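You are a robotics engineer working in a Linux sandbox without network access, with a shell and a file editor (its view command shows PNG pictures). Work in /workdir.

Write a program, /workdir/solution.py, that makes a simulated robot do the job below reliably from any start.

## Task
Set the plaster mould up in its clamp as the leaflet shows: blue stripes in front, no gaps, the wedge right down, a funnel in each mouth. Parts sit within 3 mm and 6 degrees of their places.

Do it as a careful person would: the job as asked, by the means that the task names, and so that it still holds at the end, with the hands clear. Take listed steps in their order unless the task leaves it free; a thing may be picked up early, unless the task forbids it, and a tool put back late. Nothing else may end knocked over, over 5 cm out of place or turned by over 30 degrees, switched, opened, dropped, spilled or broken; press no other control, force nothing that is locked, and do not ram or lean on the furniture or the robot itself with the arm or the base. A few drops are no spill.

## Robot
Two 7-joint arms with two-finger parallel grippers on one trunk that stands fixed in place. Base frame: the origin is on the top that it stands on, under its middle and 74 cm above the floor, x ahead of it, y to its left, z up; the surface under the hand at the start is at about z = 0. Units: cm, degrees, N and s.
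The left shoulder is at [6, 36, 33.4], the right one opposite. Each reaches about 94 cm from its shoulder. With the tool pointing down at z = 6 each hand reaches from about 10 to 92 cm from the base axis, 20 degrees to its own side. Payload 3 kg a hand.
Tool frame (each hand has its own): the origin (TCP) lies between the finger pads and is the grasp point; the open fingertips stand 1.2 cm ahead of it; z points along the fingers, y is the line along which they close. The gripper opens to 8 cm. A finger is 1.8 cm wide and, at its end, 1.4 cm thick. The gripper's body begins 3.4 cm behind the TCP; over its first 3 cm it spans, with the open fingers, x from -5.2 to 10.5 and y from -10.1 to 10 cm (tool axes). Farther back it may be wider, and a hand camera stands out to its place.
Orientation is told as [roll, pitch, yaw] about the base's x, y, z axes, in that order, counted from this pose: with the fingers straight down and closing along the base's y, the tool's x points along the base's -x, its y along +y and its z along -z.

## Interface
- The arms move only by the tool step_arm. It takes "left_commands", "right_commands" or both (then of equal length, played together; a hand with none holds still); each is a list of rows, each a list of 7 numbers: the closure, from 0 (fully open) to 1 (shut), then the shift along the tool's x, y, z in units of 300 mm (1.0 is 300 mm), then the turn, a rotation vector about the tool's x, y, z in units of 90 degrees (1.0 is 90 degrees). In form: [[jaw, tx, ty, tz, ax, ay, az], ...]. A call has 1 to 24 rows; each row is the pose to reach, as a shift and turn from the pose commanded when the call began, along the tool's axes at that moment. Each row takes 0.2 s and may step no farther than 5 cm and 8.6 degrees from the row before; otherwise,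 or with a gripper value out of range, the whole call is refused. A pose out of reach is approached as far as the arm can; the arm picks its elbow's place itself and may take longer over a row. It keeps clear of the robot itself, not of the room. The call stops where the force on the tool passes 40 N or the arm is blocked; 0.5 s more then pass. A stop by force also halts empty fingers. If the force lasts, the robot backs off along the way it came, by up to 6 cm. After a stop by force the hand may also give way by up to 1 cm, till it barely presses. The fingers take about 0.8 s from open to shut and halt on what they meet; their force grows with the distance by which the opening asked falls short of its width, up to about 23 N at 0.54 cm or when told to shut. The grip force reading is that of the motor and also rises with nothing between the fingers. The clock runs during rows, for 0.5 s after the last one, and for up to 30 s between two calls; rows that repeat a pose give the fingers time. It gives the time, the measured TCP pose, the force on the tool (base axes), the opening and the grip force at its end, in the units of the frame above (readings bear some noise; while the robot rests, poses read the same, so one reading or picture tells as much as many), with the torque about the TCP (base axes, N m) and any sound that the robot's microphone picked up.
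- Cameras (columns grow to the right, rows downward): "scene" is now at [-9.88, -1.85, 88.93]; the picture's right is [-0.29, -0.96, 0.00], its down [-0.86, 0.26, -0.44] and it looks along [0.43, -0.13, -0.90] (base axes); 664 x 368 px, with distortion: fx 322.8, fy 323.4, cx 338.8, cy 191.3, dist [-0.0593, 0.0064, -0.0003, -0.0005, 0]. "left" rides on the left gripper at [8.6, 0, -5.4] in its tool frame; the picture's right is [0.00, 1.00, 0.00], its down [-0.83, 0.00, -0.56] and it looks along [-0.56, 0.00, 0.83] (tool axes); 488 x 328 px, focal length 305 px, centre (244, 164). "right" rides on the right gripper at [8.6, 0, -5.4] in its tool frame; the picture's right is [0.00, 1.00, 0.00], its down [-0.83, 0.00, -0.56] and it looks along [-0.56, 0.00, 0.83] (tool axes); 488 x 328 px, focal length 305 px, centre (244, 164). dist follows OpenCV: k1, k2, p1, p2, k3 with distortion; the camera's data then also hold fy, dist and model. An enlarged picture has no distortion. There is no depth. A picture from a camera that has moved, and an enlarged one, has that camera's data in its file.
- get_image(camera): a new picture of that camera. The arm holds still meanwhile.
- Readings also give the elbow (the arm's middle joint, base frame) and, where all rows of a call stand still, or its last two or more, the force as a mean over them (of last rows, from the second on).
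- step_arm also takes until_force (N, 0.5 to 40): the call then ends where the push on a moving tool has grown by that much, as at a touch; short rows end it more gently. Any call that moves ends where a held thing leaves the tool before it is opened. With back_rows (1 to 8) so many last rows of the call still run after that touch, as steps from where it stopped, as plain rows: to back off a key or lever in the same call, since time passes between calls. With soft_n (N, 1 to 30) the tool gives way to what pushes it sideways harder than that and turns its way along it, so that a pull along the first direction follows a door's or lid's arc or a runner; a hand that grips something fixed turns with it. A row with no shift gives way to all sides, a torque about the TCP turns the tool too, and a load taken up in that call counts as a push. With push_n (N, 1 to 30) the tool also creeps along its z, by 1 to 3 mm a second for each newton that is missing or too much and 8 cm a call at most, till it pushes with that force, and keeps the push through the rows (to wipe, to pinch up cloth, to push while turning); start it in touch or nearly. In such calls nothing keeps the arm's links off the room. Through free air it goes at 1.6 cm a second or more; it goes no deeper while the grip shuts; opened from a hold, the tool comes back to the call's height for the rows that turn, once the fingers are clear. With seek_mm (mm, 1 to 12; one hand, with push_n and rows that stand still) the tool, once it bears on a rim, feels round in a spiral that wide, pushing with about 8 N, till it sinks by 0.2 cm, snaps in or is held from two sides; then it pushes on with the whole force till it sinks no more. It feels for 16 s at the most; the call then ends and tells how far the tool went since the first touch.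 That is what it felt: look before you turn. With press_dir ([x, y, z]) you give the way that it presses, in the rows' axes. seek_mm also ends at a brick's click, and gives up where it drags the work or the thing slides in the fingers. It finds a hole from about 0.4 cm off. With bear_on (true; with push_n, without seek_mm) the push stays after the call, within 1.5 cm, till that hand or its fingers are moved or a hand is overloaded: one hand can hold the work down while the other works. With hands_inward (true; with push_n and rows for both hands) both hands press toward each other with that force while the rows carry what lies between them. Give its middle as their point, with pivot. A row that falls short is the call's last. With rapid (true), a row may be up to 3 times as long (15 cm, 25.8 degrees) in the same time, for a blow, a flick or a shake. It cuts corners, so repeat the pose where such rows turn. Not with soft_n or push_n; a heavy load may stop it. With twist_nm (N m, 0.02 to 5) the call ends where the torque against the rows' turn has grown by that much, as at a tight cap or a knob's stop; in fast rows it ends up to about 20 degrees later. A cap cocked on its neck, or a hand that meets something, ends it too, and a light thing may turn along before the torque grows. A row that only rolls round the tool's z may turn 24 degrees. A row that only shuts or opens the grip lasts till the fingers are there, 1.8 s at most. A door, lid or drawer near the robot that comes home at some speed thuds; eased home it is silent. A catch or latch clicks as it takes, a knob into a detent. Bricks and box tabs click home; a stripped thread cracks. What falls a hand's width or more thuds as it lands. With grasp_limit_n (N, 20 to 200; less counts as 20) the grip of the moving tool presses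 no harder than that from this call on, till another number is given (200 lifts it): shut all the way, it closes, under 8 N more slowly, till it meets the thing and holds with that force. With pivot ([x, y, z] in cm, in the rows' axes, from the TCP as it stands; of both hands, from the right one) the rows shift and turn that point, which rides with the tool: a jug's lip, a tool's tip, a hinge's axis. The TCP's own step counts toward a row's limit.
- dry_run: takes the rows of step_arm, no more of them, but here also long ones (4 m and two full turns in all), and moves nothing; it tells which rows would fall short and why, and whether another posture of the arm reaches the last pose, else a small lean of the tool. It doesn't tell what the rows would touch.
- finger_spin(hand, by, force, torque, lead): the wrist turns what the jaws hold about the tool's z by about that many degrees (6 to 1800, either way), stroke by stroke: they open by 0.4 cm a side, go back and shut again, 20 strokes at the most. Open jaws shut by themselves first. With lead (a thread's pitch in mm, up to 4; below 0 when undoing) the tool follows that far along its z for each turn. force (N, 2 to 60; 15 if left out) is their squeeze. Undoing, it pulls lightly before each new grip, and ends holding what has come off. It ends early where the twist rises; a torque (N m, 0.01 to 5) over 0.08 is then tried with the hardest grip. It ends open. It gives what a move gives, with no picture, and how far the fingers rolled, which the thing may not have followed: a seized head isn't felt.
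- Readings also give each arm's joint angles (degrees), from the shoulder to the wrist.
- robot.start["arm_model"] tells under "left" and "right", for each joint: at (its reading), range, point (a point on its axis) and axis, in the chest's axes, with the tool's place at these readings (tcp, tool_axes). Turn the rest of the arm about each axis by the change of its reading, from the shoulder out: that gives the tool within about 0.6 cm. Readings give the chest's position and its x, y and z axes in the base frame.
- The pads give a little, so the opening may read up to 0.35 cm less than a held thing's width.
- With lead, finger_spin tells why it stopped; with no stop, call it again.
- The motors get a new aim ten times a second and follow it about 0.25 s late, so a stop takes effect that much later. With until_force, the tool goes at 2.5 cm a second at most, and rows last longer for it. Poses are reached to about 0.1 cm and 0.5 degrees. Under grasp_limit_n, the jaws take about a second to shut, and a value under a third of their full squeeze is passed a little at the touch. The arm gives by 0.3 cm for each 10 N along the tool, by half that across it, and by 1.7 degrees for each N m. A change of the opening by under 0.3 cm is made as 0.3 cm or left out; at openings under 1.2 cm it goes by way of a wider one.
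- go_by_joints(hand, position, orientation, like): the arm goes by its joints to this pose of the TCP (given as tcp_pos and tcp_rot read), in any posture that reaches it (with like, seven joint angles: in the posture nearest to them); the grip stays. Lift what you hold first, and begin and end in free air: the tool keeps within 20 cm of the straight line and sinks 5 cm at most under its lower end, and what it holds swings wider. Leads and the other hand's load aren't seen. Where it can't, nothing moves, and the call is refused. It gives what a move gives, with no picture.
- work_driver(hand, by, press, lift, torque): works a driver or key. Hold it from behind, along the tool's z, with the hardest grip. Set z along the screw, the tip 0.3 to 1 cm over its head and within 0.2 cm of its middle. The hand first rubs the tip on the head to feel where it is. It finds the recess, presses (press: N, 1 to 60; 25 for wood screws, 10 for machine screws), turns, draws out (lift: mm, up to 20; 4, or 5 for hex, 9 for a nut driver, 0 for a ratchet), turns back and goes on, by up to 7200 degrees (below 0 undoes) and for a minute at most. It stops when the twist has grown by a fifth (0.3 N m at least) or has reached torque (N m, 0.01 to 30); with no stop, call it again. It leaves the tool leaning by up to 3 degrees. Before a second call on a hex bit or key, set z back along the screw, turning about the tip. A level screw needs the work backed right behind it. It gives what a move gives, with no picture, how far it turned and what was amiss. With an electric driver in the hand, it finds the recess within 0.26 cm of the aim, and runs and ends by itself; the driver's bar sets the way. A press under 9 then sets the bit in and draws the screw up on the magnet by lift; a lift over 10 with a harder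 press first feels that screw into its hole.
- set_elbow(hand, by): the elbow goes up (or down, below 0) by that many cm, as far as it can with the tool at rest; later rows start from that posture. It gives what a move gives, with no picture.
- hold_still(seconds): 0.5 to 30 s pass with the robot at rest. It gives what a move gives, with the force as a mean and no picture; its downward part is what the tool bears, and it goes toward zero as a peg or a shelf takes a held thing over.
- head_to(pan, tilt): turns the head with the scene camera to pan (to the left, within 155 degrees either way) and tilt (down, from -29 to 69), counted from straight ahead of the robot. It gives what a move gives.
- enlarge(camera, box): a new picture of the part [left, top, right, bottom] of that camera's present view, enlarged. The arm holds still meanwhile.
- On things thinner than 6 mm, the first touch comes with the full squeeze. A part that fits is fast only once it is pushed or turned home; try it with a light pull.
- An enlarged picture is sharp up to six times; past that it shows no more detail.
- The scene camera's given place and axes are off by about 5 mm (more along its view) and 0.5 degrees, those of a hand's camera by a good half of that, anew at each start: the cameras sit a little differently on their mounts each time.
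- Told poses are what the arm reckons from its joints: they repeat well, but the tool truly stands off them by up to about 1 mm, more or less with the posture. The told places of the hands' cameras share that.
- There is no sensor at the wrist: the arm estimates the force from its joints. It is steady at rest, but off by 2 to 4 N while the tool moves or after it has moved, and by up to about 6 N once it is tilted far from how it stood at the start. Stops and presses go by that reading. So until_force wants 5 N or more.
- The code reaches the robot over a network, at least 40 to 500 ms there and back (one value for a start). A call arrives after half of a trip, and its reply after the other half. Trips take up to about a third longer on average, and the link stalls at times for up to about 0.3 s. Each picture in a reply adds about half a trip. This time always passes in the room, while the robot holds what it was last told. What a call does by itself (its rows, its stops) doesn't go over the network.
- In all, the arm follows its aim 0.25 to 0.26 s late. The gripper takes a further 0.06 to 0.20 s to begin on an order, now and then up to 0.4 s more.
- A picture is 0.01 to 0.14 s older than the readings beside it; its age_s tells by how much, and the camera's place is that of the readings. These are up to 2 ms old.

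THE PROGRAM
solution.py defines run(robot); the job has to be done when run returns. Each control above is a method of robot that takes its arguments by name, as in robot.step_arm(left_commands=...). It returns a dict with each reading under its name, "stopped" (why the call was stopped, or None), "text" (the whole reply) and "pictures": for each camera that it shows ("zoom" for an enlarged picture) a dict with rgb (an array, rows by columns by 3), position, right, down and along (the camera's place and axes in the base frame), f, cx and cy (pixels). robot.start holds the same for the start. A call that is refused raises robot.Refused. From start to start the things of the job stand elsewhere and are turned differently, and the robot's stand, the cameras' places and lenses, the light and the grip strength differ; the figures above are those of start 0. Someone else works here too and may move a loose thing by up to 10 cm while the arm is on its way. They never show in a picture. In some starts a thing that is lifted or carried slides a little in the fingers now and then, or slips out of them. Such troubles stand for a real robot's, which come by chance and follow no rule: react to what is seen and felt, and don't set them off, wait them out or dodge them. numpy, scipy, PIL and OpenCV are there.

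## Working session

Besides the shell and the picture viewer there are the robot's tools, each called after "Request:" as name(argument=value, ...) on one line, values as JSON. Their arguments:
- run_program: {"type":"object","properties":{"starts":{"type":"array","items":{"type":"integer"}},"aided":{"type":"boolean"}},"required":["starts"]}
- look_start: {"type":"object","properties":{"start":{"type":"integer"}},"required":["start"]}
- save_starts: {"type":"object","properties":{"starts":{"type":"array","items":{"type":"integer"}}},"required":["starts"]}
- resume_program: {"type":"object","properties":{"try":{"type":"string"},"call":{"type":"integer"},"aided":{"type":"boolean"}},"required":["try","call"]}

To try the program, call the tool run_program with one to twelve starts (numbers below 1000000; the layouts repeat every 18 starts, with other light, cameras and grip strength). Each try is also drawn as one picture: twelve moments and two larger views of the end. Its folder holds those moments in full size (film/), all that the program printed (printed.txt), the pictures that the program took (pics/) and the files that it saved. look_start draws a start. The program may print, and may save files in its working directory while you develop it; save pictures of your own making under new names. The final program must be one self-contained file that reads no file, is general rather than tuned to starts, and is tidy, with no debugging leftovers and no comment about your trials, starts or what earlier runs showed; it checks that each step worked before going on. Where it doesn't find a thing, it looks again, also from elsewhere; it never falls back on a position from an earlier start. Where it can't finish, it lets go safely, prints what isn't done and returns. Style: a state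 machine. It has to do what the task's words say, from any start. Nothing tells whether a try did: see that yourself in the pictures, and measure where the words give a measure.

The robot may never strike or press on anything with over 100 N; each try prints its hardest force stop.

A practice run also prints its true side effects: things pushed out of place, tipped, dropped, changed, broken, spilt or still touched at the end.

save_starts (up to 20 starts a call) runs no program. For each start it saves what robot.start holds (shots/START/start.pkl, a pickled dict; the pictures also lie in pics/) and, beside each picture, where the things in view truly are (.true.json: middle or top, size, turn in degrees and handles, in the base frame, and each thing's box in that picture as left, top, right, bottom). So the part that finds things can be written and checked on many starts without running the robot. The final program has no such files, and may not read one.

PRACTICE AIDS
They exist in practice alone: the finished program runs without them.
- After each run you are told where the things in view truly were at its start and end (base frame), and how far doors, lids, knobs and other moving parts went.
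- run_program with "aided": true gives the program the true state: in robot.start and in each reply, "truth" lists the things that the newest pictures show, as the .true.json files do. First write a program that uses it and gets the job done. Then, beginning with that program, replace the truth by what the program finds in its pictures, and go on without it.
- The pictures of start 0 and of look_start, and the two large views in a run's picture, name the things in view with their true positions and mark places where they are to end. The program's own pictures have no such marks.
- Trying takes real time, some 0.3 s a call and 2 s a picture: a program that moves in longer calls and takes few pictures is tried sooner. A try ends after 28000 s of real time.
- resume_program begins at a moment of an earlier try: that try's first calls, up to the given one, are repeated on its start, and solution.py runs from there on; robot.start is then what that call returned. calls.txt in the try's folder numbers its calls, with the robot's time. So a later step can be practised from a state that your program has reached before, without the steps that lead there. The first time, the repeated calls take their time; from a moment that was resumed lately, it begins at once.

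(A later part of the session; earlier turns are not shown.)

```bash
cd /workdir && cat src/65_bench.py src/70_job.py
```

```text
# ---------------------------------------------------------------- the leaflet's steps and what stands on the table

@dataclass(eq=False)
class Step:
    """How one part goes into the clamp."""
    kind: Kind
    place: np.ndarray                  # in the clamp's frame
    lead: float = 0.8                  # it comes down this far to the right of its place,
    slant: float = 0.15                # and this much farther for each cm of height
    play: float = 0.45                 # how far above its aim it may come to a stop


MOULD = 2 * END + 3 * MIDDLE
STEPS = [
    Step(KEYED_END, frame((END / 2, 0, FLOOR))),
    *(Step(MIDDLE_PIECE, frame((END + (i + 0.5) * MIDDLE, 0, FLOOR))) for i in range(3)),
    Step(SOCKETED_END, frame((MOULD - END / 2, 0, FLOOR))),
    Step(BLOCK, frame((MOULD + PAD / 2, 0, FLOOR)), slant=0.05),
    Step(WEDGE, frame((MOULD + PAD, 0, FLOOR)), lead=0.05, slant=0.06, play=2.0),
    *(Step(FUNNEL, frame((END + i * MIDDLE, 0, FLOOR + HEIGHT - FUNNEL_SPOUT[-1][1])), lead=0.0, slant=0.0) for i in range(4)),
]
# The ways up in which a part may be put aside to be taken anew, with their costs.
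RESTS = {**{kind: ((EZ, 0), (EX, 12), (-EX, 12)) for kind in MOULD_KINDS}, BLOCK: ((EZ, 0), (EX, 12)),
         WEDGE: ((-WEDGE_SLANT, 0), (EX, 0)), FUNNEL: ((FUNNEL_SIDE, 0), ((1, 0, -0.25), 12))}
FAIR = 12  # a transfer that costs less is not worth a search for a detour
CLUTTER = Thing(plain_kind("unknown things", "", [brick(-5, 75, -150, 150, 0, 11.5)], spacing=50), frame())


def family(kind):
    """The two mould ends cannot be told apart from afar."""
    return KEYED_END if kind in ENDS else kind


class Bench:
    """What is known to stand on the table."""

    def __init__(self, rig):
        self.body = [Thing(MAST, frame()), *(Thing(ARM_BASE, frame((*hand.chain.shoulder[:2], 0))) for hand in rig.hands)]
        self.clamp, self.props, self.loose, self.done, self.surveyed = None, [], [], [], False

    def placed(self, step):
        return Thing(step.kind, self.clamp.pose @ step.place)

    def assembly(self):
        return [self.clamp, *map(self.placed, self.done)] if self.clamp else []

    def things(self, but=None):
        return [thing for thing in self.body + self.assembly() + self.props + self.loose if thing is not but]

    def steps_left(self):
        return [step for step in STEPS if step not in self.done]

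    def missing(self):
        needed = Counter(family(step.kind) for step in self.steps_left())
        return list((needed - Counter(family(thing.kind) for thing in self.loose)).elements())

    def area(self):
        return np.array([TABLE[0], self.clamp.centre[1] + np.array([-55, 55])])

    def planner(self, hand, but=None, other_angles=None):
        """A planner that keeps off the table, the wall, the neighbouring workplaces and all things but one."""
        limits = [(-5, 150, -150, 150, -5, 0)]
        if self.clamp:
            x, y, _ = self.clamp.centre
            limits += [(x + 33, 150, -150, 150, 0, 150), (-5, 150, y + 60, 200, 0, 20), (-5, 150, -200, y - 60, 0, 20)]
        things = self.things(but) + [CLUTTER] * (not self.surveyed)
        return Planner(hand, hand.other.aside if other_angles is None else other_angles, things, Boxes.spanning(*limits))

    def take_stock(self, views):
        """Forget what the pictures no longer show, and find in them what is missing."""
        for things in (self.props, self.loose):
            things[:] = [thing for thing in things if agreement(thing, views, self.things(but=thing)) > 0.5]
        for step in self.steps_left()[:1]:
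            if family(step.kind) in self.missing():
                self.loose += self.fallen_in(step, views)
        for things, kinds in ((self.props, [LEAFLET]), (self.loose, self.missing()), (self.props, [STAND])):
            wanted = [kind for kind in kinds if all(prop.kind is not kind for prop in self.props)]
            things += discover(views, wanted, self.area(), self.things())

    def fallen_in(self, step, views):
        """The step's part, if it stands in the clamp at or next to its place."""
        cover = self.things()
        starts = [Thing(step.kind, self.placed(step).pose @ frame((x, 0, z))) for x in (0, step.lead) for z in (0, 0.8)]
        fits = [fit(start, views, cover, ANY_WAY) for start in starts]
        score, best = max(((agreement(thing, views, cover), thing) for thing in fits), key=lambda pair: pair[0])
        return [best] if score > 0.6 and not overlap(best, cover) else []

    def refine(self, views, but):
        """Correct the places of the things that close pictures show well."""
        for thing in self.props + self.loose:
            cover = self.things(but=thing)
            if thing is not but and thing.kind is not LEAFLET and any(view.shows(thing.centre) for view in views):
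                better = fit(thing, views, cover)
                if agreement(better, views, cover, enough=1.0) > 0.7:
                    thing.pose = better.pose

    def align_assembly(self, views):
        """Correct the clamp's place, with all that is in it, to how the pictures show it."""
        cover = self.body + self.props + self.loose
        motion = alignment(self.assembly(), views, cover, NUDGED, (0.4, 0.25, 0.15))
        self.clamp.pose = shifted(self.clamp.pose, apply(motion, self.clamp.centre) - self.clamp.centre)

    def amiss(self, views):
        """The steps whose parts the pictures show out of place; in the closed mould only the stripe marks a piece."""
        self.align_assembly(views)
        parts = self.assembly()

        def sound(part):
            cover = [thing for thing in self.body + self.props + parts if thing is not part]
            if part.kind in MOULD_KINDS:
                return sum(stripe_shows(part, view, cover) for view in views) >= 0
            found = fit(part, views, cover, ANY_WAY, (0.4, 0.25, 0.15))
            return in_place(found, part, views[0], 0.5) and agreement(found, views, cover) > 0.35

        return [step for step, part in zip(self.done, parts[1:]) if not sound(part)]

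    def free_rests(self, thing, hand, count=5):
        """Poses, with costs, in which the hand could put the thing aside on the table."""
        x, y, _ = self.clamp.centre
        spots = np.stack(np.meshgrid(np.arange(12, x + 8, 2), np.arange(y - 32, y + 33, 2), [0.0]), -1).reshape(-1, 3)
        room = Boxes.joined(other.boxes for other in self.things(but=thing)).gap_to_points(spots + EZ)
        reach = np.linalg.norm(spots[:, :2] - hand.chain.shoulder[:2], axis=1)
        costs = np.maximum(0, 12 - room) / 2 + np.maximum(0, np.abs(reach - 52) - 14) / 3 + np.maximum(0, 22 - spots[:, 0]) / 3
        chosen = []
        for i in np.argsort(costs):
            if room[i] > thing.kind.shape.radius + 0.5 and all(np.linalg.norm(spots[i] - spots[j]) > 8 for j in chosen):
                chosen.append(i)
        return [(frame(spots[i], turn(EZ, yaw)) @ resting(thing.kind, up), costs[i] + cost)
                for i in chosen[:count] for yaw in range(0, 360, 45) for up, cost in RESTS[thing.kind]]

    def to_place(self, hand, thing, step, held=None):
        """A transfer of the thing into the clamp, or None; held is the grasp if the hand has the thing already."""
        goal, lead = self.placed(step).pose, step.lead * self.clamp.pose[:3, 0]
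        transfer = self.planner(hand, but=thing).transfer(thing, [(goal, 0)], lead, held)
        return transfer and replace(transfer, final=True)

    def to_rest(self, hand, thing, held=None):
        """Transfers that put the thing aside in different ways, the easiest first."""
        planner, rests = self.planner(hand, but=thing), self.free_rests(thing, hand)
        while rests and (plan := planner.transfer(thing, rests, np.zeros(3), held)):
            yield plan
            rests = [(pose, cost) for pose, cost in rests if distance(pose, plan.goal) > 7 or all(
                angle_between(pose @ symmetry, plan.goal) > 60 for symmetry in symmetries(thing.kind))]

    def shoves(self, hand, thing):
        """Transfers that push a hemmed-in thing along the table, the shortest first."""
        planner, corners = self.planner(hand, but=thing), apply(thing.pose, thing.kind.shape.corners)
        others = Boxes.joined(other.boxes for other in self.things(but=thing))
        level_axis = thing.pose[:3, np.abs(thing.pose[2, :3]).argmin()]
        yaws = angle_about(EZ, EX, level_axis) + np.arange(0, 360, 90)
        for length, way in itertools.product((4, 7, 10), turn(EZ, yaws) @ EX):
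            gaps = thing.kind.boxes.gap(np.array([shifted(thing.pose, share * way) for share in range(length + 1)]), others)
            if gaps.min() > min(gaps[0], 1.0) - 0.2:
                behind = thing.centre + (((corners - thing.centre) @ way).min() - 2) * way
                for pose, posture in planner.pushes((*behind[:2], 0.7), yaws, length * way):
                    if hand_boxes(0).gap(pose, thing.boxes)[0] > TIGHT_GAP:
                        yield Transfer(hand, thing, inverse(thing.pose) @ pose, 0, 0, shifted(thing.pose, length * way), posture, None, length)
                        break

    def onward(self, move, step, regrip):
        """The way on for a thing that is held otherwise than planned: to its goal, or else aside to be taken anew."""
        hand, thing = move.hand, move.thing
        held = Grasps(*(np.array([value]) for value in (move.grasp, move.width, move.opening, 0.0)))
        if move.final:
            same = None if regrip else self.to_place(hand, thing, step, held)
        else:
            same = self.planner(hand, but=thing).transfer(thing, [(move.goal, 0)], np.zeros(3), held)
        return same or next(self.to_rest(hand, thing, held), None)

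    def plan(self, hands, things, step):
        """The next transfer for the step: one of the things into the clamp, or else a part aside so that this can follow."""
        def direct():
            return cheapest(self.to_place(hand, thing, step) for thing in things for hand in hands)

        def takeable():
            return direct() or not asides and any(next(self.to_rest(hand, thing), None) for thing in things for hand in hands)

        def helps(move, test=direct):
            now, move.thing.pose = move.thing.pose, move.goal
            helpful = test()
            move.thing.pose = now
            return helpful

        def hinders(other):
            self.loose.remove(other)
            freed = takeable()
            self.loose.append(other)
            return freed

        def moves(thing):
            return sorted((move for hand in hands for move in itertools.islice(self.to_rest(hand, thing), 4)), key=lambda m: m.cost)

        found = direct()
        if found and found.cost < FAIR:
            return found
        asides, ways = [move for thing in things for move in moves(thing)], [(found.cost, found)] if found else []
        for move in asides:
            if sequel := helps(move):
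                ways.append((move.cost / 2 + sequel.cost + 2, move))
                if sequel.cost < FAIR:
                    break
        if ways:
            return min(ways, key=lambda way: way[0])[1]
        sites = np.array([thing.centre for thing in (*things, self.placed(step))])
        for other in [other for other in self.loose if other not in things and other.boxes.gap_to_points(sites).min() < 13]:
            if hinders(other) and (clearings := [move for move in moves(other) if distance(move.goal, other.pose) > 8]):
                return next(filter(helps, clearings), clearings[0])
        shoves = (move for thing in things for hand in hands for move in self.shoves(hand, thing))
        return cheapest(asides) or next((move for move in shoves if helps(move, takeable)), None)
# ---------------------------------------------------------------- the job as a state machine

MOST_TROUBLES, MOST_MOVES = 30, 40
CLEAR, FAR, PRESS = 18.0, 52.0, 28
CALIBRATION_SIGHTS = ((0, 85, 42), (100, 60, 27), (180, 55, 28), (260, 60, 27))
DESCENT = ((2.3, 2.5), (-0.5, 0.8))  # heights above the goal, and the speeds on the way to them
NUDGES = np.vstack([np.zeros(3), 0.36 * turn(EZ, [90, 270, 30, 210, 150, 330]) @ EX])
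SEARCHES = (((-10, 24), (-10, 0), (-10, -24)), ((-22, -36), (0, -30), (-22, 0), (0, 30), (-22, 36)))


def sights_near(bearing, elevation, reach):
    return [(bearing + b, min(90, elevation + e), reach + r, abs(b) / 20 + e / 10 + r / 6)
            for b in (0, -20, 20, -40, 40) for e in (0, 10, 20) for r in (0, 6)]


class Job:
    """Each state is a method that does its part, checks it and returns the next state."""

    def __init__(self, robot):
        self.rig = Rig(robot)
        self.bench = Bench(self.rig)
        self.step = self.move = self.first_grasp = None
        self.holding = self.pressed = False
        self.examined, self.fresh_views, self.doubted = set(), [], frame()
        self.troubles = self.moves = self.setbacks = 0

    def run(self):
        state = self.draw_back
        while state:
            try:
                state = state()
            except Trouble as trouble:
                print(f"Trouble: {trouble}.")
                self.troubles += 1
                state = self.recover if self.troubles <= MOST_TROUBLES else self.give_up

    # ---- getting about and looking

    def load(self, hand):
        """What the hand holds, or None, and the boxes that both fill if it slides a little."""
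        boxes = hand_boxes(hand.width)
        if not self.holding or hand is not self.move.hand:
            return None, boxes
        held, in_jaws = self.move.thing, inverse(self.move.grasp)
        return held, Boxes.joined([boxes, held.kind.boxes.at(in_jaws), held.kind.boxes.at(shifted(in_jaws, SLIDE * EZ))])

    def swing(self, hand, posture):
        """Take the hand, with what it holds, to the posture on a free way that the robot accepts."""
        held, boxes = self.load(hand)
        for _ in range(6):
            stops = self.bench.planner(hand, held, hand.other.angles).route(posture, boxes)
            if stops is None:
                break
            if all(hand.swing(stop) for stop in stops if np.abs(hand.angles - stop).max() > 1):
                return
        hand.shunned.append(hand.chain.tool_pose(posture))
        if hand.pose[2, 3] < 40:
            hand.reach(raised(hand.pose, 4))
        raise Trouble(f"there is no free way for the {hand.side} arm")

    def park(self, hand):
        if hand.astray > 3:
            self.swing(hand, hand.aside)

    def view_of(self, hand, target, sights):
        """A picture of the target from the best of the sights that the hand can get to, or None."""
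        self.park(hand.other)
        for posture in self.bench.planner(hand).viewpoints(target, sights)[:3]:
            with suppress(Trouble):
                self.swing(hand, posture)
                return hand.look()
        return None

    def calibrate(self, hand):
        """Learn how the hand's camera sits, from pictures of the clamp on all sides."""
< truncated lines 285-309 >
... # ---- holding things

    def check_hold(self):
        """See how the thing now sits in the jaws; returns the picture."""
        move, hand, thing = self.move, self.move.hand, self.move.thing
        view, before = hand.look(), move.grasp
        if not hand.gripping:
            raise Trouble(f"the {thing.kind.name} slipped from the jaws")
        thing.pose = hand.pose @ inverse(before)
        thing.pose = held_pose(thing, view, hand.pose, self.bench.things(but=thing))
        move.grasp = inverse(thing.pose) @ hand.pose
        if distance(move.grasp, before) > 0.6 or angle_between(move.grasp, before) > 6:
            raise Trouble(f"the {thing.kind.name} slid in the jaws")
        return view

    def aim(self, height):
        """The tool's pose that holds the thing at a height above its goal; in the clamp that is a little to the right."""
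        lead = self.step.lead + self.step.slant * height if self.move.final else 0
        return shifted(self.move.goal @ self.move.grasp, lead * self.bench.clamp.pose[:3, 0] + height * EZ)

    def let_go(self):
        move, hand = self.move, self.move.hand
        hand.set_jaws(move.opening)
        move.thing.pose, self.holding = move.goal, False
        hand.glide(raised(hand.pose, HOVER))

    def clear_hands(self):
        """Raise both hands above the things, and let go of what is stuck in them."""
        for hand in self.rig.hands:
            if hand.gripping:
                hand.set_jaws(self.move.opening)
            if hand.pose[2, 3] < CLEAR:
                hand.reach(raised(hand.pose, CLEAR - hand.pose[2, 3]), force=15)
            hand.set_jaws(FULLY_OPEN)

    # ---- states

    def draw_back(self):
        """Take the hands away from the wall behind the table."""
        for hand in self.rig.hands:
            if hand.pose[0, 3] > FAR:
                hand.glide(shifted(hand.pose, (FAR - hand.pose[0, 3], 0, 2)), speed=5)
        return self.survey

    def survey(self):
        """Find the clamp and all loose things, from the head and then from above with the hands."""
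        bench, self.bench.surveyed = self.bench, False
        for hand in sorted(self.rig.hands, key=lambda hand: -hand.astray):
            self.swing(hand, LOOKOUT)
        overview = self.rig.overview(angle_about(EZ, EX, bench.clamp.centre + 10 * EX)) if bench.clamp else self.find_clamp()
        views, self.fresh_views = [overview, *self.fresh_views], []
        for offsets in SEARCHES:
            for x, y in offsets:
                target = bench.clamp.centre * (1, 1, 0) + (x, y, 2)
                hand = self.handier(target)[0]
                self.calibrate(hand)
                views += filter(None, [self.view_of(hand, target, [(b, e, 42, (90 - e) / 10) for b in range(0, 360, 45) for e in (75, 88)])])
            if not overview.eye.calibrated:
                fit(bench.clamp, [overview], bench.body, FIXED, (1.6, 1.2, 0.8, 0.5, 0.3, 0.15), eye=overview.eye)
                overview.eye.calibrated = True
            bench.take_stock(views)
            if not bench.missing():
                break
        bench.surveyed = True
        return self.choose

    def choose(self):
        """Plan the next transfer; a thing is examined before it is taken."""
        bench = self.bench
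        if not bench.steps_left():
            return self.inspect
        self.step = step = bench.steps_left()[0]
        things = [thing for thing in bench.loose if thing.kind is step.kind or (
            family(thing.kind) is family(step.kind) and thing not in self.examined)]
        if not things:
            raise Trouble(f"no {step.kind.name} is to be seen")
        self.move = bench.plan(self.rig.hands, things, step)
        if self.move is None:
            raise Trouble(f"there is no way to take the {step.kind.name}")
        if not self.move.hand.eye.calibrated:
            self.calibrate(self.move.hand)
            return self.choose
        return self.approach if self.move.thing in self.examined else self.examine

    def examine(self):
        """Look at the thing from close by until its place and its way round are certain."""
        thing, bench, views, bearings = self.move.thing, self.bench, [], []
        for hand in (self.move.hand,) * 4 + (self.move.hand.other,) * 2:
            self.calibrate(hand)
            cover = bench.things(but=thing)
            view = self.view_of(hand, thing.centre, close_sights(thing, cover, views))
            if view is None:
                continue
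            views.append(view)
            self.fresh_views = views
            if len(views) == 1:
                thing.pose = relocate(thing, view, cover).pose
            found, margin = identify(fit(thing, views, cover, ANY_WAY), views, cover)
            if agreement(found, views, cover) < 0.55:
                bench.loose.remove(thing)
                raise Trouble(f"the {thing.kind.name} is not where it was seen")
            thing.kind, thing.pose = found.kind, settled(found)
            if len(views) > 1 and margin > 3.5:
                bench.refine(views, but=thing)
                self.examined.add(thing)
                self.fresh_views = []
                seated = thing.kind is self.step.kind and in_place(thing, bench.placed(self.step), view)
                return self.tick_off if seated else self.choose
        raise Trouble(f"the pictures do not show which way round the {thing.kind.name} is")

    def approach(self):
        """Bring the open jaws round the thing, looking on the way whether it is still there."""
        move, hand, thing = self.move, self.move.hand, self.move.thing
        self.moves += 1
        if self.moves > MOST_MOVES:
            return self.give_up
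        self.park(hand.other)
        self.swing(hand, move.above_thing)
        hand.set_jaws(move.opening)
        self.examined.discard(thing)
        for height, limit in ((HOVER, 1.0), (0.0, 0.5)):
            if not hand.reach(raised(thing.pose @ move.grasp, height)):
                hand.shunned.append(thing.pose @ move.grasp)
                raise Trouble(f"the hand met something on its way to the {thing.kind.name}")
            view, cover = hand.look(), self.bench.things(but=thing)
            found = fit(thing, [view], cover, UNTURNED, (0.6, 0.4, 0.2))
            edges = edges_found(found, view, view.outline(thing, cover))
            if len(edges) < 15:
                continue
            if edges.mean() > 0.35 and mismatch(found, thing) < limit:
                thing.pose = found.pose
            elif distance(thing.pose, self.doubted) > 0.5:
                self.doubted, self.fresh_views = thing.pose, [view]
                raise Trouble(f"the {thing.kind.name} has been moved")
        hand.reach(thing.pose @ move.grasp)
        return self.grip if move.width else self.shove

    def shove(self):
        """Push the thing along the table, out of its corner."""
        move, hand = self.move, self.move.hand
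        start, end = hand.pose, move.goal @ move.grasp
        if not hand.reach(shifted(end, 0.8 * unit((end - start)[:3, 3])), force=10):
            hand.shunned.append(start)
            raise Trouble(f"the {move.thing.kind.name} cannot be pushed")
        hand.glide(end)
        self.let_go()
        return self.examine

    def grip(self):
        """Shut the jaws on the thing and lift it."""
        move, hand, bench = self.move, self.move.hand, self.bench
        hand.set_jaws(0)
        if abs(hand.width - move.width) > 0.6:
            raise Trouble(f"the jaws did not close on the {move.thing.kind.name}")
        if move.thing.kind in MOULD_KINDS and mismatch(move.thing, bench.placed(self.step)) < 1:
            hand.reach(shifted(hand.pose, self.step.lead * bench.clamp.pose[:3, 0]), speed=1.0)
        lifted = hand.reach(raised(hand.pose, 2.5), force=15)
        if hand.gripping and not lifted:
            raise Trouble(f"the {move.thing.kind.name} does not come free")
        self.holding, self.pressed, self.first_grasp, self.setbacks = True, False, move.grasp, 0
        return self.carry

    def carry(self):
        """Carry the thing low and slowly to above its goal; only where that cannot be done is it swung high."""
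        move, hand = self.move, self.move.hand
        self.check_hold()
        held, boxes = self.load(hand)
        way = self.bench.planner(hand, held, hand.other.angles).low_way(move, raised(self.aim(HOVER), -HOVER), boxes)
        if way is None or not hand.trace(way):
            self.check_hold()
            hand.reach(raised(hand.pose, max(0, HOVER - apply(held.pose, held.kind.shape.corners)[:, 2].min())), force=15)
            self.check_hold()
            self.swing(hand, move.above_goal)
        return self.lower if move.final else self.put_aside

    def put_aside(self):
        """Set the thing down on the table, to be taken in another way or to be out of the way."""
        for height, speed in DESCENT:
            self.check_hold()
            if not self.move.hand.reach(self.aim(height), speed):
                break
        if distance(self.move.hand.pose, self.aim(0)) > 4:
            raise Trouble(f"the {self.move.thing.kind.name} met something on its way down")
        self.let_go()
        return self.examine

    def lower(self):
        """Bring the part down a little beside its place, aiming anew on the way and feeling round where it meets a rim."""
        move, hand, bench, step = self.move, self.move.hand, self.bench, self.step
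        in_clamp, nudges = inverse(bench.clamp.pose) @ move.goal, list(NUDGES)

        def elevation():
            return hand.pose[2, 3] - self.aim(0)[2, 3]

        for height, speed in DESCENT:
            bench.align_assembly([self.check_hold()])
            while True:
                move.goal = bench.clamp.pose @ shifted(in_clamp, nudges[0])
                hand.reach(self.aim(elevation()))
                hand.reach(self.aim(height), speed)
                if elevation() < max(height, 0) + step.play:
                    break
                hand.glide(raised(hand.pose, 0.6))
                self.check_hold()
                del nudges[0]
                if not nudges:
                    raise Trouble(f"the {step.kind.name} does not go down into its place")
        return self.release if step.kind in (WEDGE, FUNNEL) else self.slide

    def slide(self):
        """Push the part to the left until it bears on its neighbour."""
        hand, left = self.move.hand, -self.bench.clamp.pose[:3, 0]
        hand.reach(shifted(hand.pose, (self.step.lead + 0.6) * left), speed=0.4, force=12)
        return self.release

    def release(self):
        self.let_go()
        return self.press if self.step.kind is WEDGE else self.verify

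    def press(self):
        """Push the wedge right down with the shut fingers."""
        bench, wedge = self.bench, self.move.thing
        top = apply(bench.placed(self.step).pose, np.insert(np.mean(WEDGE_PROFILE[2:], 0), 1, 0))
        for hand in (self.move.hand, self.move.hand.other):
            for pose, posture in bench.planner(hand, but=wedge).pushes(top, range(0, 360, 30))[:1]:
                self.calibrate(hand)
                self.park(hand.other)
                self.swing(hand, posture)
                hand.set_jaws(0)
                hand.reach(raised(pose, 2.5))
                hand.reach(raised(pose, -1.5), speed=0.6, force=PRESS)
                hand.glide(raised(pose, HOVER))
                hand.set_jaws(FULLY_OPEN)
                self.move.hand, self.pressed = hand, True
                return self.verify
        raise Trouble("the top of the wedge is out of reach")

    def verify(self):
        """Measure where the part has come to sit; if one picture leaves a doubt, it is examined."""
        bench, thing, step = self.bench, self.move.thing, self.step
        view, cover = self.move.hand.look(), bench.things(but=thing)
        bench.align_assembly([view])
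        thing.pose = bench.placed(step).pose
        found = fit(thing, [view], cover, ANY_WAY)
        return self.tick_off if in_place(found, thing, view) and agreement(found, [view], cover) > 0.4 else self.examine

    def tick_off(self):
        if self.step.kind is WEDGE and not self.pressed:
            return self.press
        self.bench.loose.remove(self.move.thing)
        self.bench.done.append(self.step)
        return self.choose

    def inspect(self):
        """Look the whole mould over from the front; a funnel or the wedge that is amiss is set again."""
        bench = self.bench
        target = apply(bench.clamp.pose, (MOULD / 2 + 1.5, 0, 6))
        hand, front = self.handier(target)[0], heading(bench.clamp.pose) - 90
        self.calibrate(hand)
        views = list(filter(None, (self.view_of(hand, target, sights_near(front + aside, 40, 28)) for aside in (-25, 25))))
        amiss = bench.amiss(views)
        if not amiss:
            return self.finish
        bench.done = [step for step in bench.done if step not in amiss]
        if any(step.kind not in (WEDGE, FUNNEL) for step in amiss):
            return self.give_up
        self.fresh_views = views
        raise Trouble(f"the {amiss[0].kind.name} no longer sits in its place")

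    def recover(self):
        """Go on with what the hand still holds, or else get the hands clear for a new survey."""
        self.rig.call("hold_still", seconds=1.0)
        if self.holding:
            if self.move.hand.gripping:
                return self.replan
            self.holding = False
            self.bench.loose.remove(self.move.thing)
        self.clear_hands()
        return self.survey

    def replan(self):
        """Find a new way for the held thing; a heavy one that has slid far, or one that will not go in, is taken anew."""
        move = self.move
        self.setbacks += 1
        if self.setbacks > 3:
            move.hand.shunned.append(move.goal @ move.grasp)
        regrip = self.setbacks > 3 or (move.thing.kind in MOULD_KINDS and distance(move.grasp, self.first_grasp) > 1.2)
        self.move = self.bench.onward(move, self.step, regrip) or move
        return self.carry

    def finish(self):
        for hand in self.rig.hands:
            with suppress(Trouble):
                self.park(hand)

    def give_up(self):
        """Set down what is held, draw back and tell what is left."""
        with suppress(Trouble):
            if self.holding:
                hand = self.move.hand
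                self.move = self.bench.onward(replace(self.move, final=True), self.step, regrip=True) or self.move
                with suppress(Trouble):
                    self.carry()
                hand.reach(raised(hand.pose, -hand.pose[2, 3]), force=6)
                self.let_go()
            self.clear_hands()
        print("Not done:", ", ".join(step.kind.name for step in self.bench.steps_left()) or "the last inspection")
        return self.finish


def run(robot):
    Job(robot).run()
```

```bash
cd /workdir && sed -n 68,104p src/70_job.py; cat dev/debug.py; cat dev/lg.sh; ls runs 2>/dev/null | tail -5; ls
```

```text
        for posture in self.bench.planner(hand).viewpoints(target, sights)[:3]:
            with suppress(Trouble):
                self.swing(hand, posture)
                return hand.look()
        return None

    def calibrate(self, hand):
        """Learn how the hand's camera sits, from pictures of the clamp on all sides."""
        if hand.eye.calibrated:
            return
        bench, veer = self.bench, 25 * (self.troubles % 3)
        sights = [sights_near(bearing + veer, *rest) for bearing, *rest in CALIBRATION_SIGHTS]
        views = list(filter(None, (self.view_of(hand, bench.clamp.centre, choice) for choice in sights)))
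        clamp, score = calibrate_on(bench.clamp, hand.eye, views, bench.things(but=bench.clamp)) if len(views) > 1 else (None, 0)
        if score < 0.68:
            raise Trouble(f"the {hand.side} camera does not make out the clamp")
        bench.clamp.pose, hand.eye.calibrated = clamp.pose, True

    def handier(self, point):
        """Both hands, first the one for which the point lies at the easier distance."""
        return sorted(self.rig.hands, key=lambda hand: abs(np.linalg.norm(point[:2] - hand.chain.shoulder[:2]) - 42))

    def find_clamp(self):
        for pan in self.rig.robot.start["head pan, tilt"][0] + np.array([0, -35, 35]):
            overview = self.rig.overview(pan)
            for self.bench.clamp in discover([overview], [CLAMP], TABLE, self.bench.things()):
                self.bench.props = discover([overview], [LEAFLET], self.bench.area(), self.bench.things())
                for hand in self.rig.hands:
                    hand.make_way_for(self.bench.clamp.centre)
                return overview
        raise Trouble("the clamp is not to be seen")

    # ---- holding things

    def check_hold(self):
        """See how the thing now sits in the jaws; returns the picture."""
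        move, hand, thing = self.move, self.move.hand, self.move.thing
import time as _t, pickle as _p, traceback as _tb
np.set_printoptions(precision=2,suppress=True,linewidth=200)
_F=open('log.txt','w'); _N=[0,0]; _J=[None]; _VIEWS=[]; _TR=[None]
def L(*a): print(*a,file=_F,flush=True)
_print=print
def print(*a,**k):
    if 'file' in k: return _print(*a,**k)
    _print('!!',*a,file=_F,flush=True); _T.append((len(_J[0].bench.done),' '.join(map(str,a)).replace('Trouble: ','').replace('the ','')[:70]))
    if len(_T)>4 and len(set(_T[-5:]))==1 and 'slid' not in _T[-1][1]: raise RuntimeError('loop')
_T=[]
_call=Rig.call
def call(self,c,**a):
    _N[0]+=1
    try: r=_call(self,c,**a)
    except Trouble as e: L('  REFUSED',_N[0],e,{k:np.round(v,1).tolist() if k!='hand' else v for k,v in a.items() if 'commands' not in k},[h.angles.tolist() for h in self.hands]); raise
    if r.get('truth'): _TR[0]=r['truth']
    if c in('step_arm','go_by_joints'):
        h=a.get('hand') or ('left' if 'left_commands' in a else 'right'); o={k:v for k,v in a.items() if k in('until_force','push_n','soft_n')}
        d='' if c!='step_arm' else np.array(a[h+'_commands'][-1][1:4])*30
        dq=np.abs(np.array(a['like'])-r[h+'_joint angles']).max().round() if 'like' in a else ''
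        L(f"  #{_N[0]} t{r['clock']:.0f} {c[:4]} {h[0]} {d}{dq} {o or ''} p{r[h+'_tcp_pos']} r{r[h+'_tcp_rot']} F{r[h+'_force']} w{r[h+'_gripper_width']} {r['stopped'] or ''} {('q'+str(np.round(r[h+'_joint angles']).astype(int).tolist())) if 'like' in a else ''}", r['text'][:300].replace('\n','|') if r['stopped'] and _N[1]<0 else '')
    return r
Rig.call=call
_look=Hand.look
def look(self):
    v=_look(self); import copy; c=copy.copy(v); c.n=_N[0]; c.image=cv2.imencode('.jpg',v.image[:,:,::-1].clip(0,255).astype('uint8'),[1,95])[1]; _VIEWS.append(c); c.truth=_TR[0]; L(f"  #{_N[0]} look F{self.reading('force')} p{self.reading('tcp_pos')}"); return v
Hand.look=look
def rel(t):
    b=_J[0].bench; T=inverse(b.clamp.pose)@t.pose
    return f"{t.kind.name[:6]}{T[:3,3]}{Rotation.from_matrix(T[:3,:3]).as_euler('xyz',degrees=True).round(1)}"
def vs_truth(t):
    c=[x for x in _TR[0] or [] if np.linalg.norm(t.centre-x['centre'])<3]
    if not c: return ''
    x=min(c,key=lambda x:np.linalg.norm(t.centre-x['centre'])); e=t.centre+(0.15*t.pose[:3,0] if t.kind in(KEYED_END,MIDDLE_PIECE) else 0)-x['centre']
    return f" ERR{e} dyaw{(heading(t.pose)-x['yaw']+180)%360-180:.1f} {x['name'][:6]} tilt{x['tilt']}"
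def _wrap(name):
    f=getattr(Job,name)
    def g(self,*a):
        _J[0]=self; t0=_t.time()
        if name not in('check_hold','calibrate'): L(f'== {name} #{_N[0]}')
        g0=self.move.grasp if self.move else None; c0=self.bench.clamp.pose if self.bench.clamp else None
        was=a[0].eye.calibrated if name=='calibrate' else False
        try: r=f(self,*a)
        finally:
            if name=='check_hold': m=self.move; d=inverse(m.grasp)@g0; L('   hold d',d[:3,3],rotation_vector(d[:3,:3]).round(1),vs_truth(m.thing))
            for v in _VIEWS:
                if not hasattr(v,'things'): v.things=[(t.kind.name,t.pose) for t in self.bench.things()[3:]]; v.state=name; v.mount=v.eye.mount
        m=self.move
        if name=='calibrate' and not was: L('  mount',a[0].side,a[0].eye.mount,'clamp',self.bench.clamp.pose[:3,3],round(heading(self.bench.clamp.pose),2))
        if name=='survey':
            for t in self.bench.props+self.bench.loose: L('  ',rel(t))
        if name in('choose','replan') and m: L(f"  {_t.time()-t0:.0f}s step{STEPS.index(self.step)} {m.hand.side} {rel(m.thing)} final={m.final} cost{m.cost:.1f} grasp{m.grasp[:3,3]} z{m.grasp[:3,2]} x{m.grasp[:3,0]}")
        if name in('examine','approach'): L('  ',rel(m.thing),vs_truth(m.thing))
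        if name in('lower','verify'): L('   clamp',self.bench.clamp.pose[:3,3],round(heading(self.bench.clamp.pose),2))
        return r
    setattr(Job,name,g)
for _n in 'draw_back survey choose examine approach shove grip carry put_aside lower slide release press verify tick_off inspect recover replan finish give_up check_hold calibrate'.split(): _wrap(_n)
def _logged(name,fmt):
    f=globals()[name]
    def g(*a,**k):
        r=f(*a,**k); s=fmt(a,r)
        if s: L('   ',name,s)
        return r
    globals()[name]=g
import sys as _s
_logged('calibrate_on',lambda a,r:f'{r[1]:.2f} n{len(a[2])}')
_logged('identify',lambda a,r:f'{r[0].kind.name} margin {r[1]:.1f}')
_logged('agreement',lambda a,r:f'{a[0].kind.name} {r:.2f}' if _s._getframe(2).f_code.co_name in('examine','approach','verify','calibrate','sound') else '')
_logged('in_place',lambda a,r:f'{rel(a[0])} {mismatch(*a[:2]):.2f} {r} {vs_truth(a[0])}')
_run=run
def run(robot):
    t0=_t.time()
    try: _run(robot)
    except Exception: _print(_tb.format_exc()[-500:] if 'loop' not in _tb.format_exc()[-20:] else 'LOOP')
    finally:
        _p.dump([dict(n=v.n,jpg=v.image,told=v.told,focal=v.focal,middle=v.middle,size=v.size,balls=v.robot_balls,mount=getattr(v,'mount',v.eye.mount),table=v.eye.table,things=getattr(v,'things',[]),state=getattr(v,'state',''),truth=v.truth) for v in _VIEWS],open('views.pkl','wb'))
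        j=_J[0]; _print(f'calls {_N[0]} done {len(j.bench.done)} troubles {j.troubles} moves {j.moves} real {_t.time()-t0:.0f}s {__import__('resource').getrusage(0).ru_maxrss//1024}MB',*(f'|{k[0]}:{k[1]}x{n}' for k,n in Counter(_T).items()))
#!/bin/bash
# lg.sh RUN from-pattern [to-pattern]
f=/workdir/runs/$1/log.txt
grep -v ' look F\|identify' $f | awk -v a="$2" -v b="${3:-ZZZZ}" '$0~a{s=1} s&&$0~b{exit} s' | awk '/== survey/{s=1;print} /== choose/{s=0} !s||/^!!/' | sed "s/{'until_force': \([0-9]*\)}/uf\1/; s/stopped in row.*/STOP/; s/, /,/g; s/  */ /g" | cut -c1-140
021_start28
021_start31
021_start4
021_start7
021_start9
dev
ls_truth.py
pics
runs
shots
solution.py
src
start0
v
```

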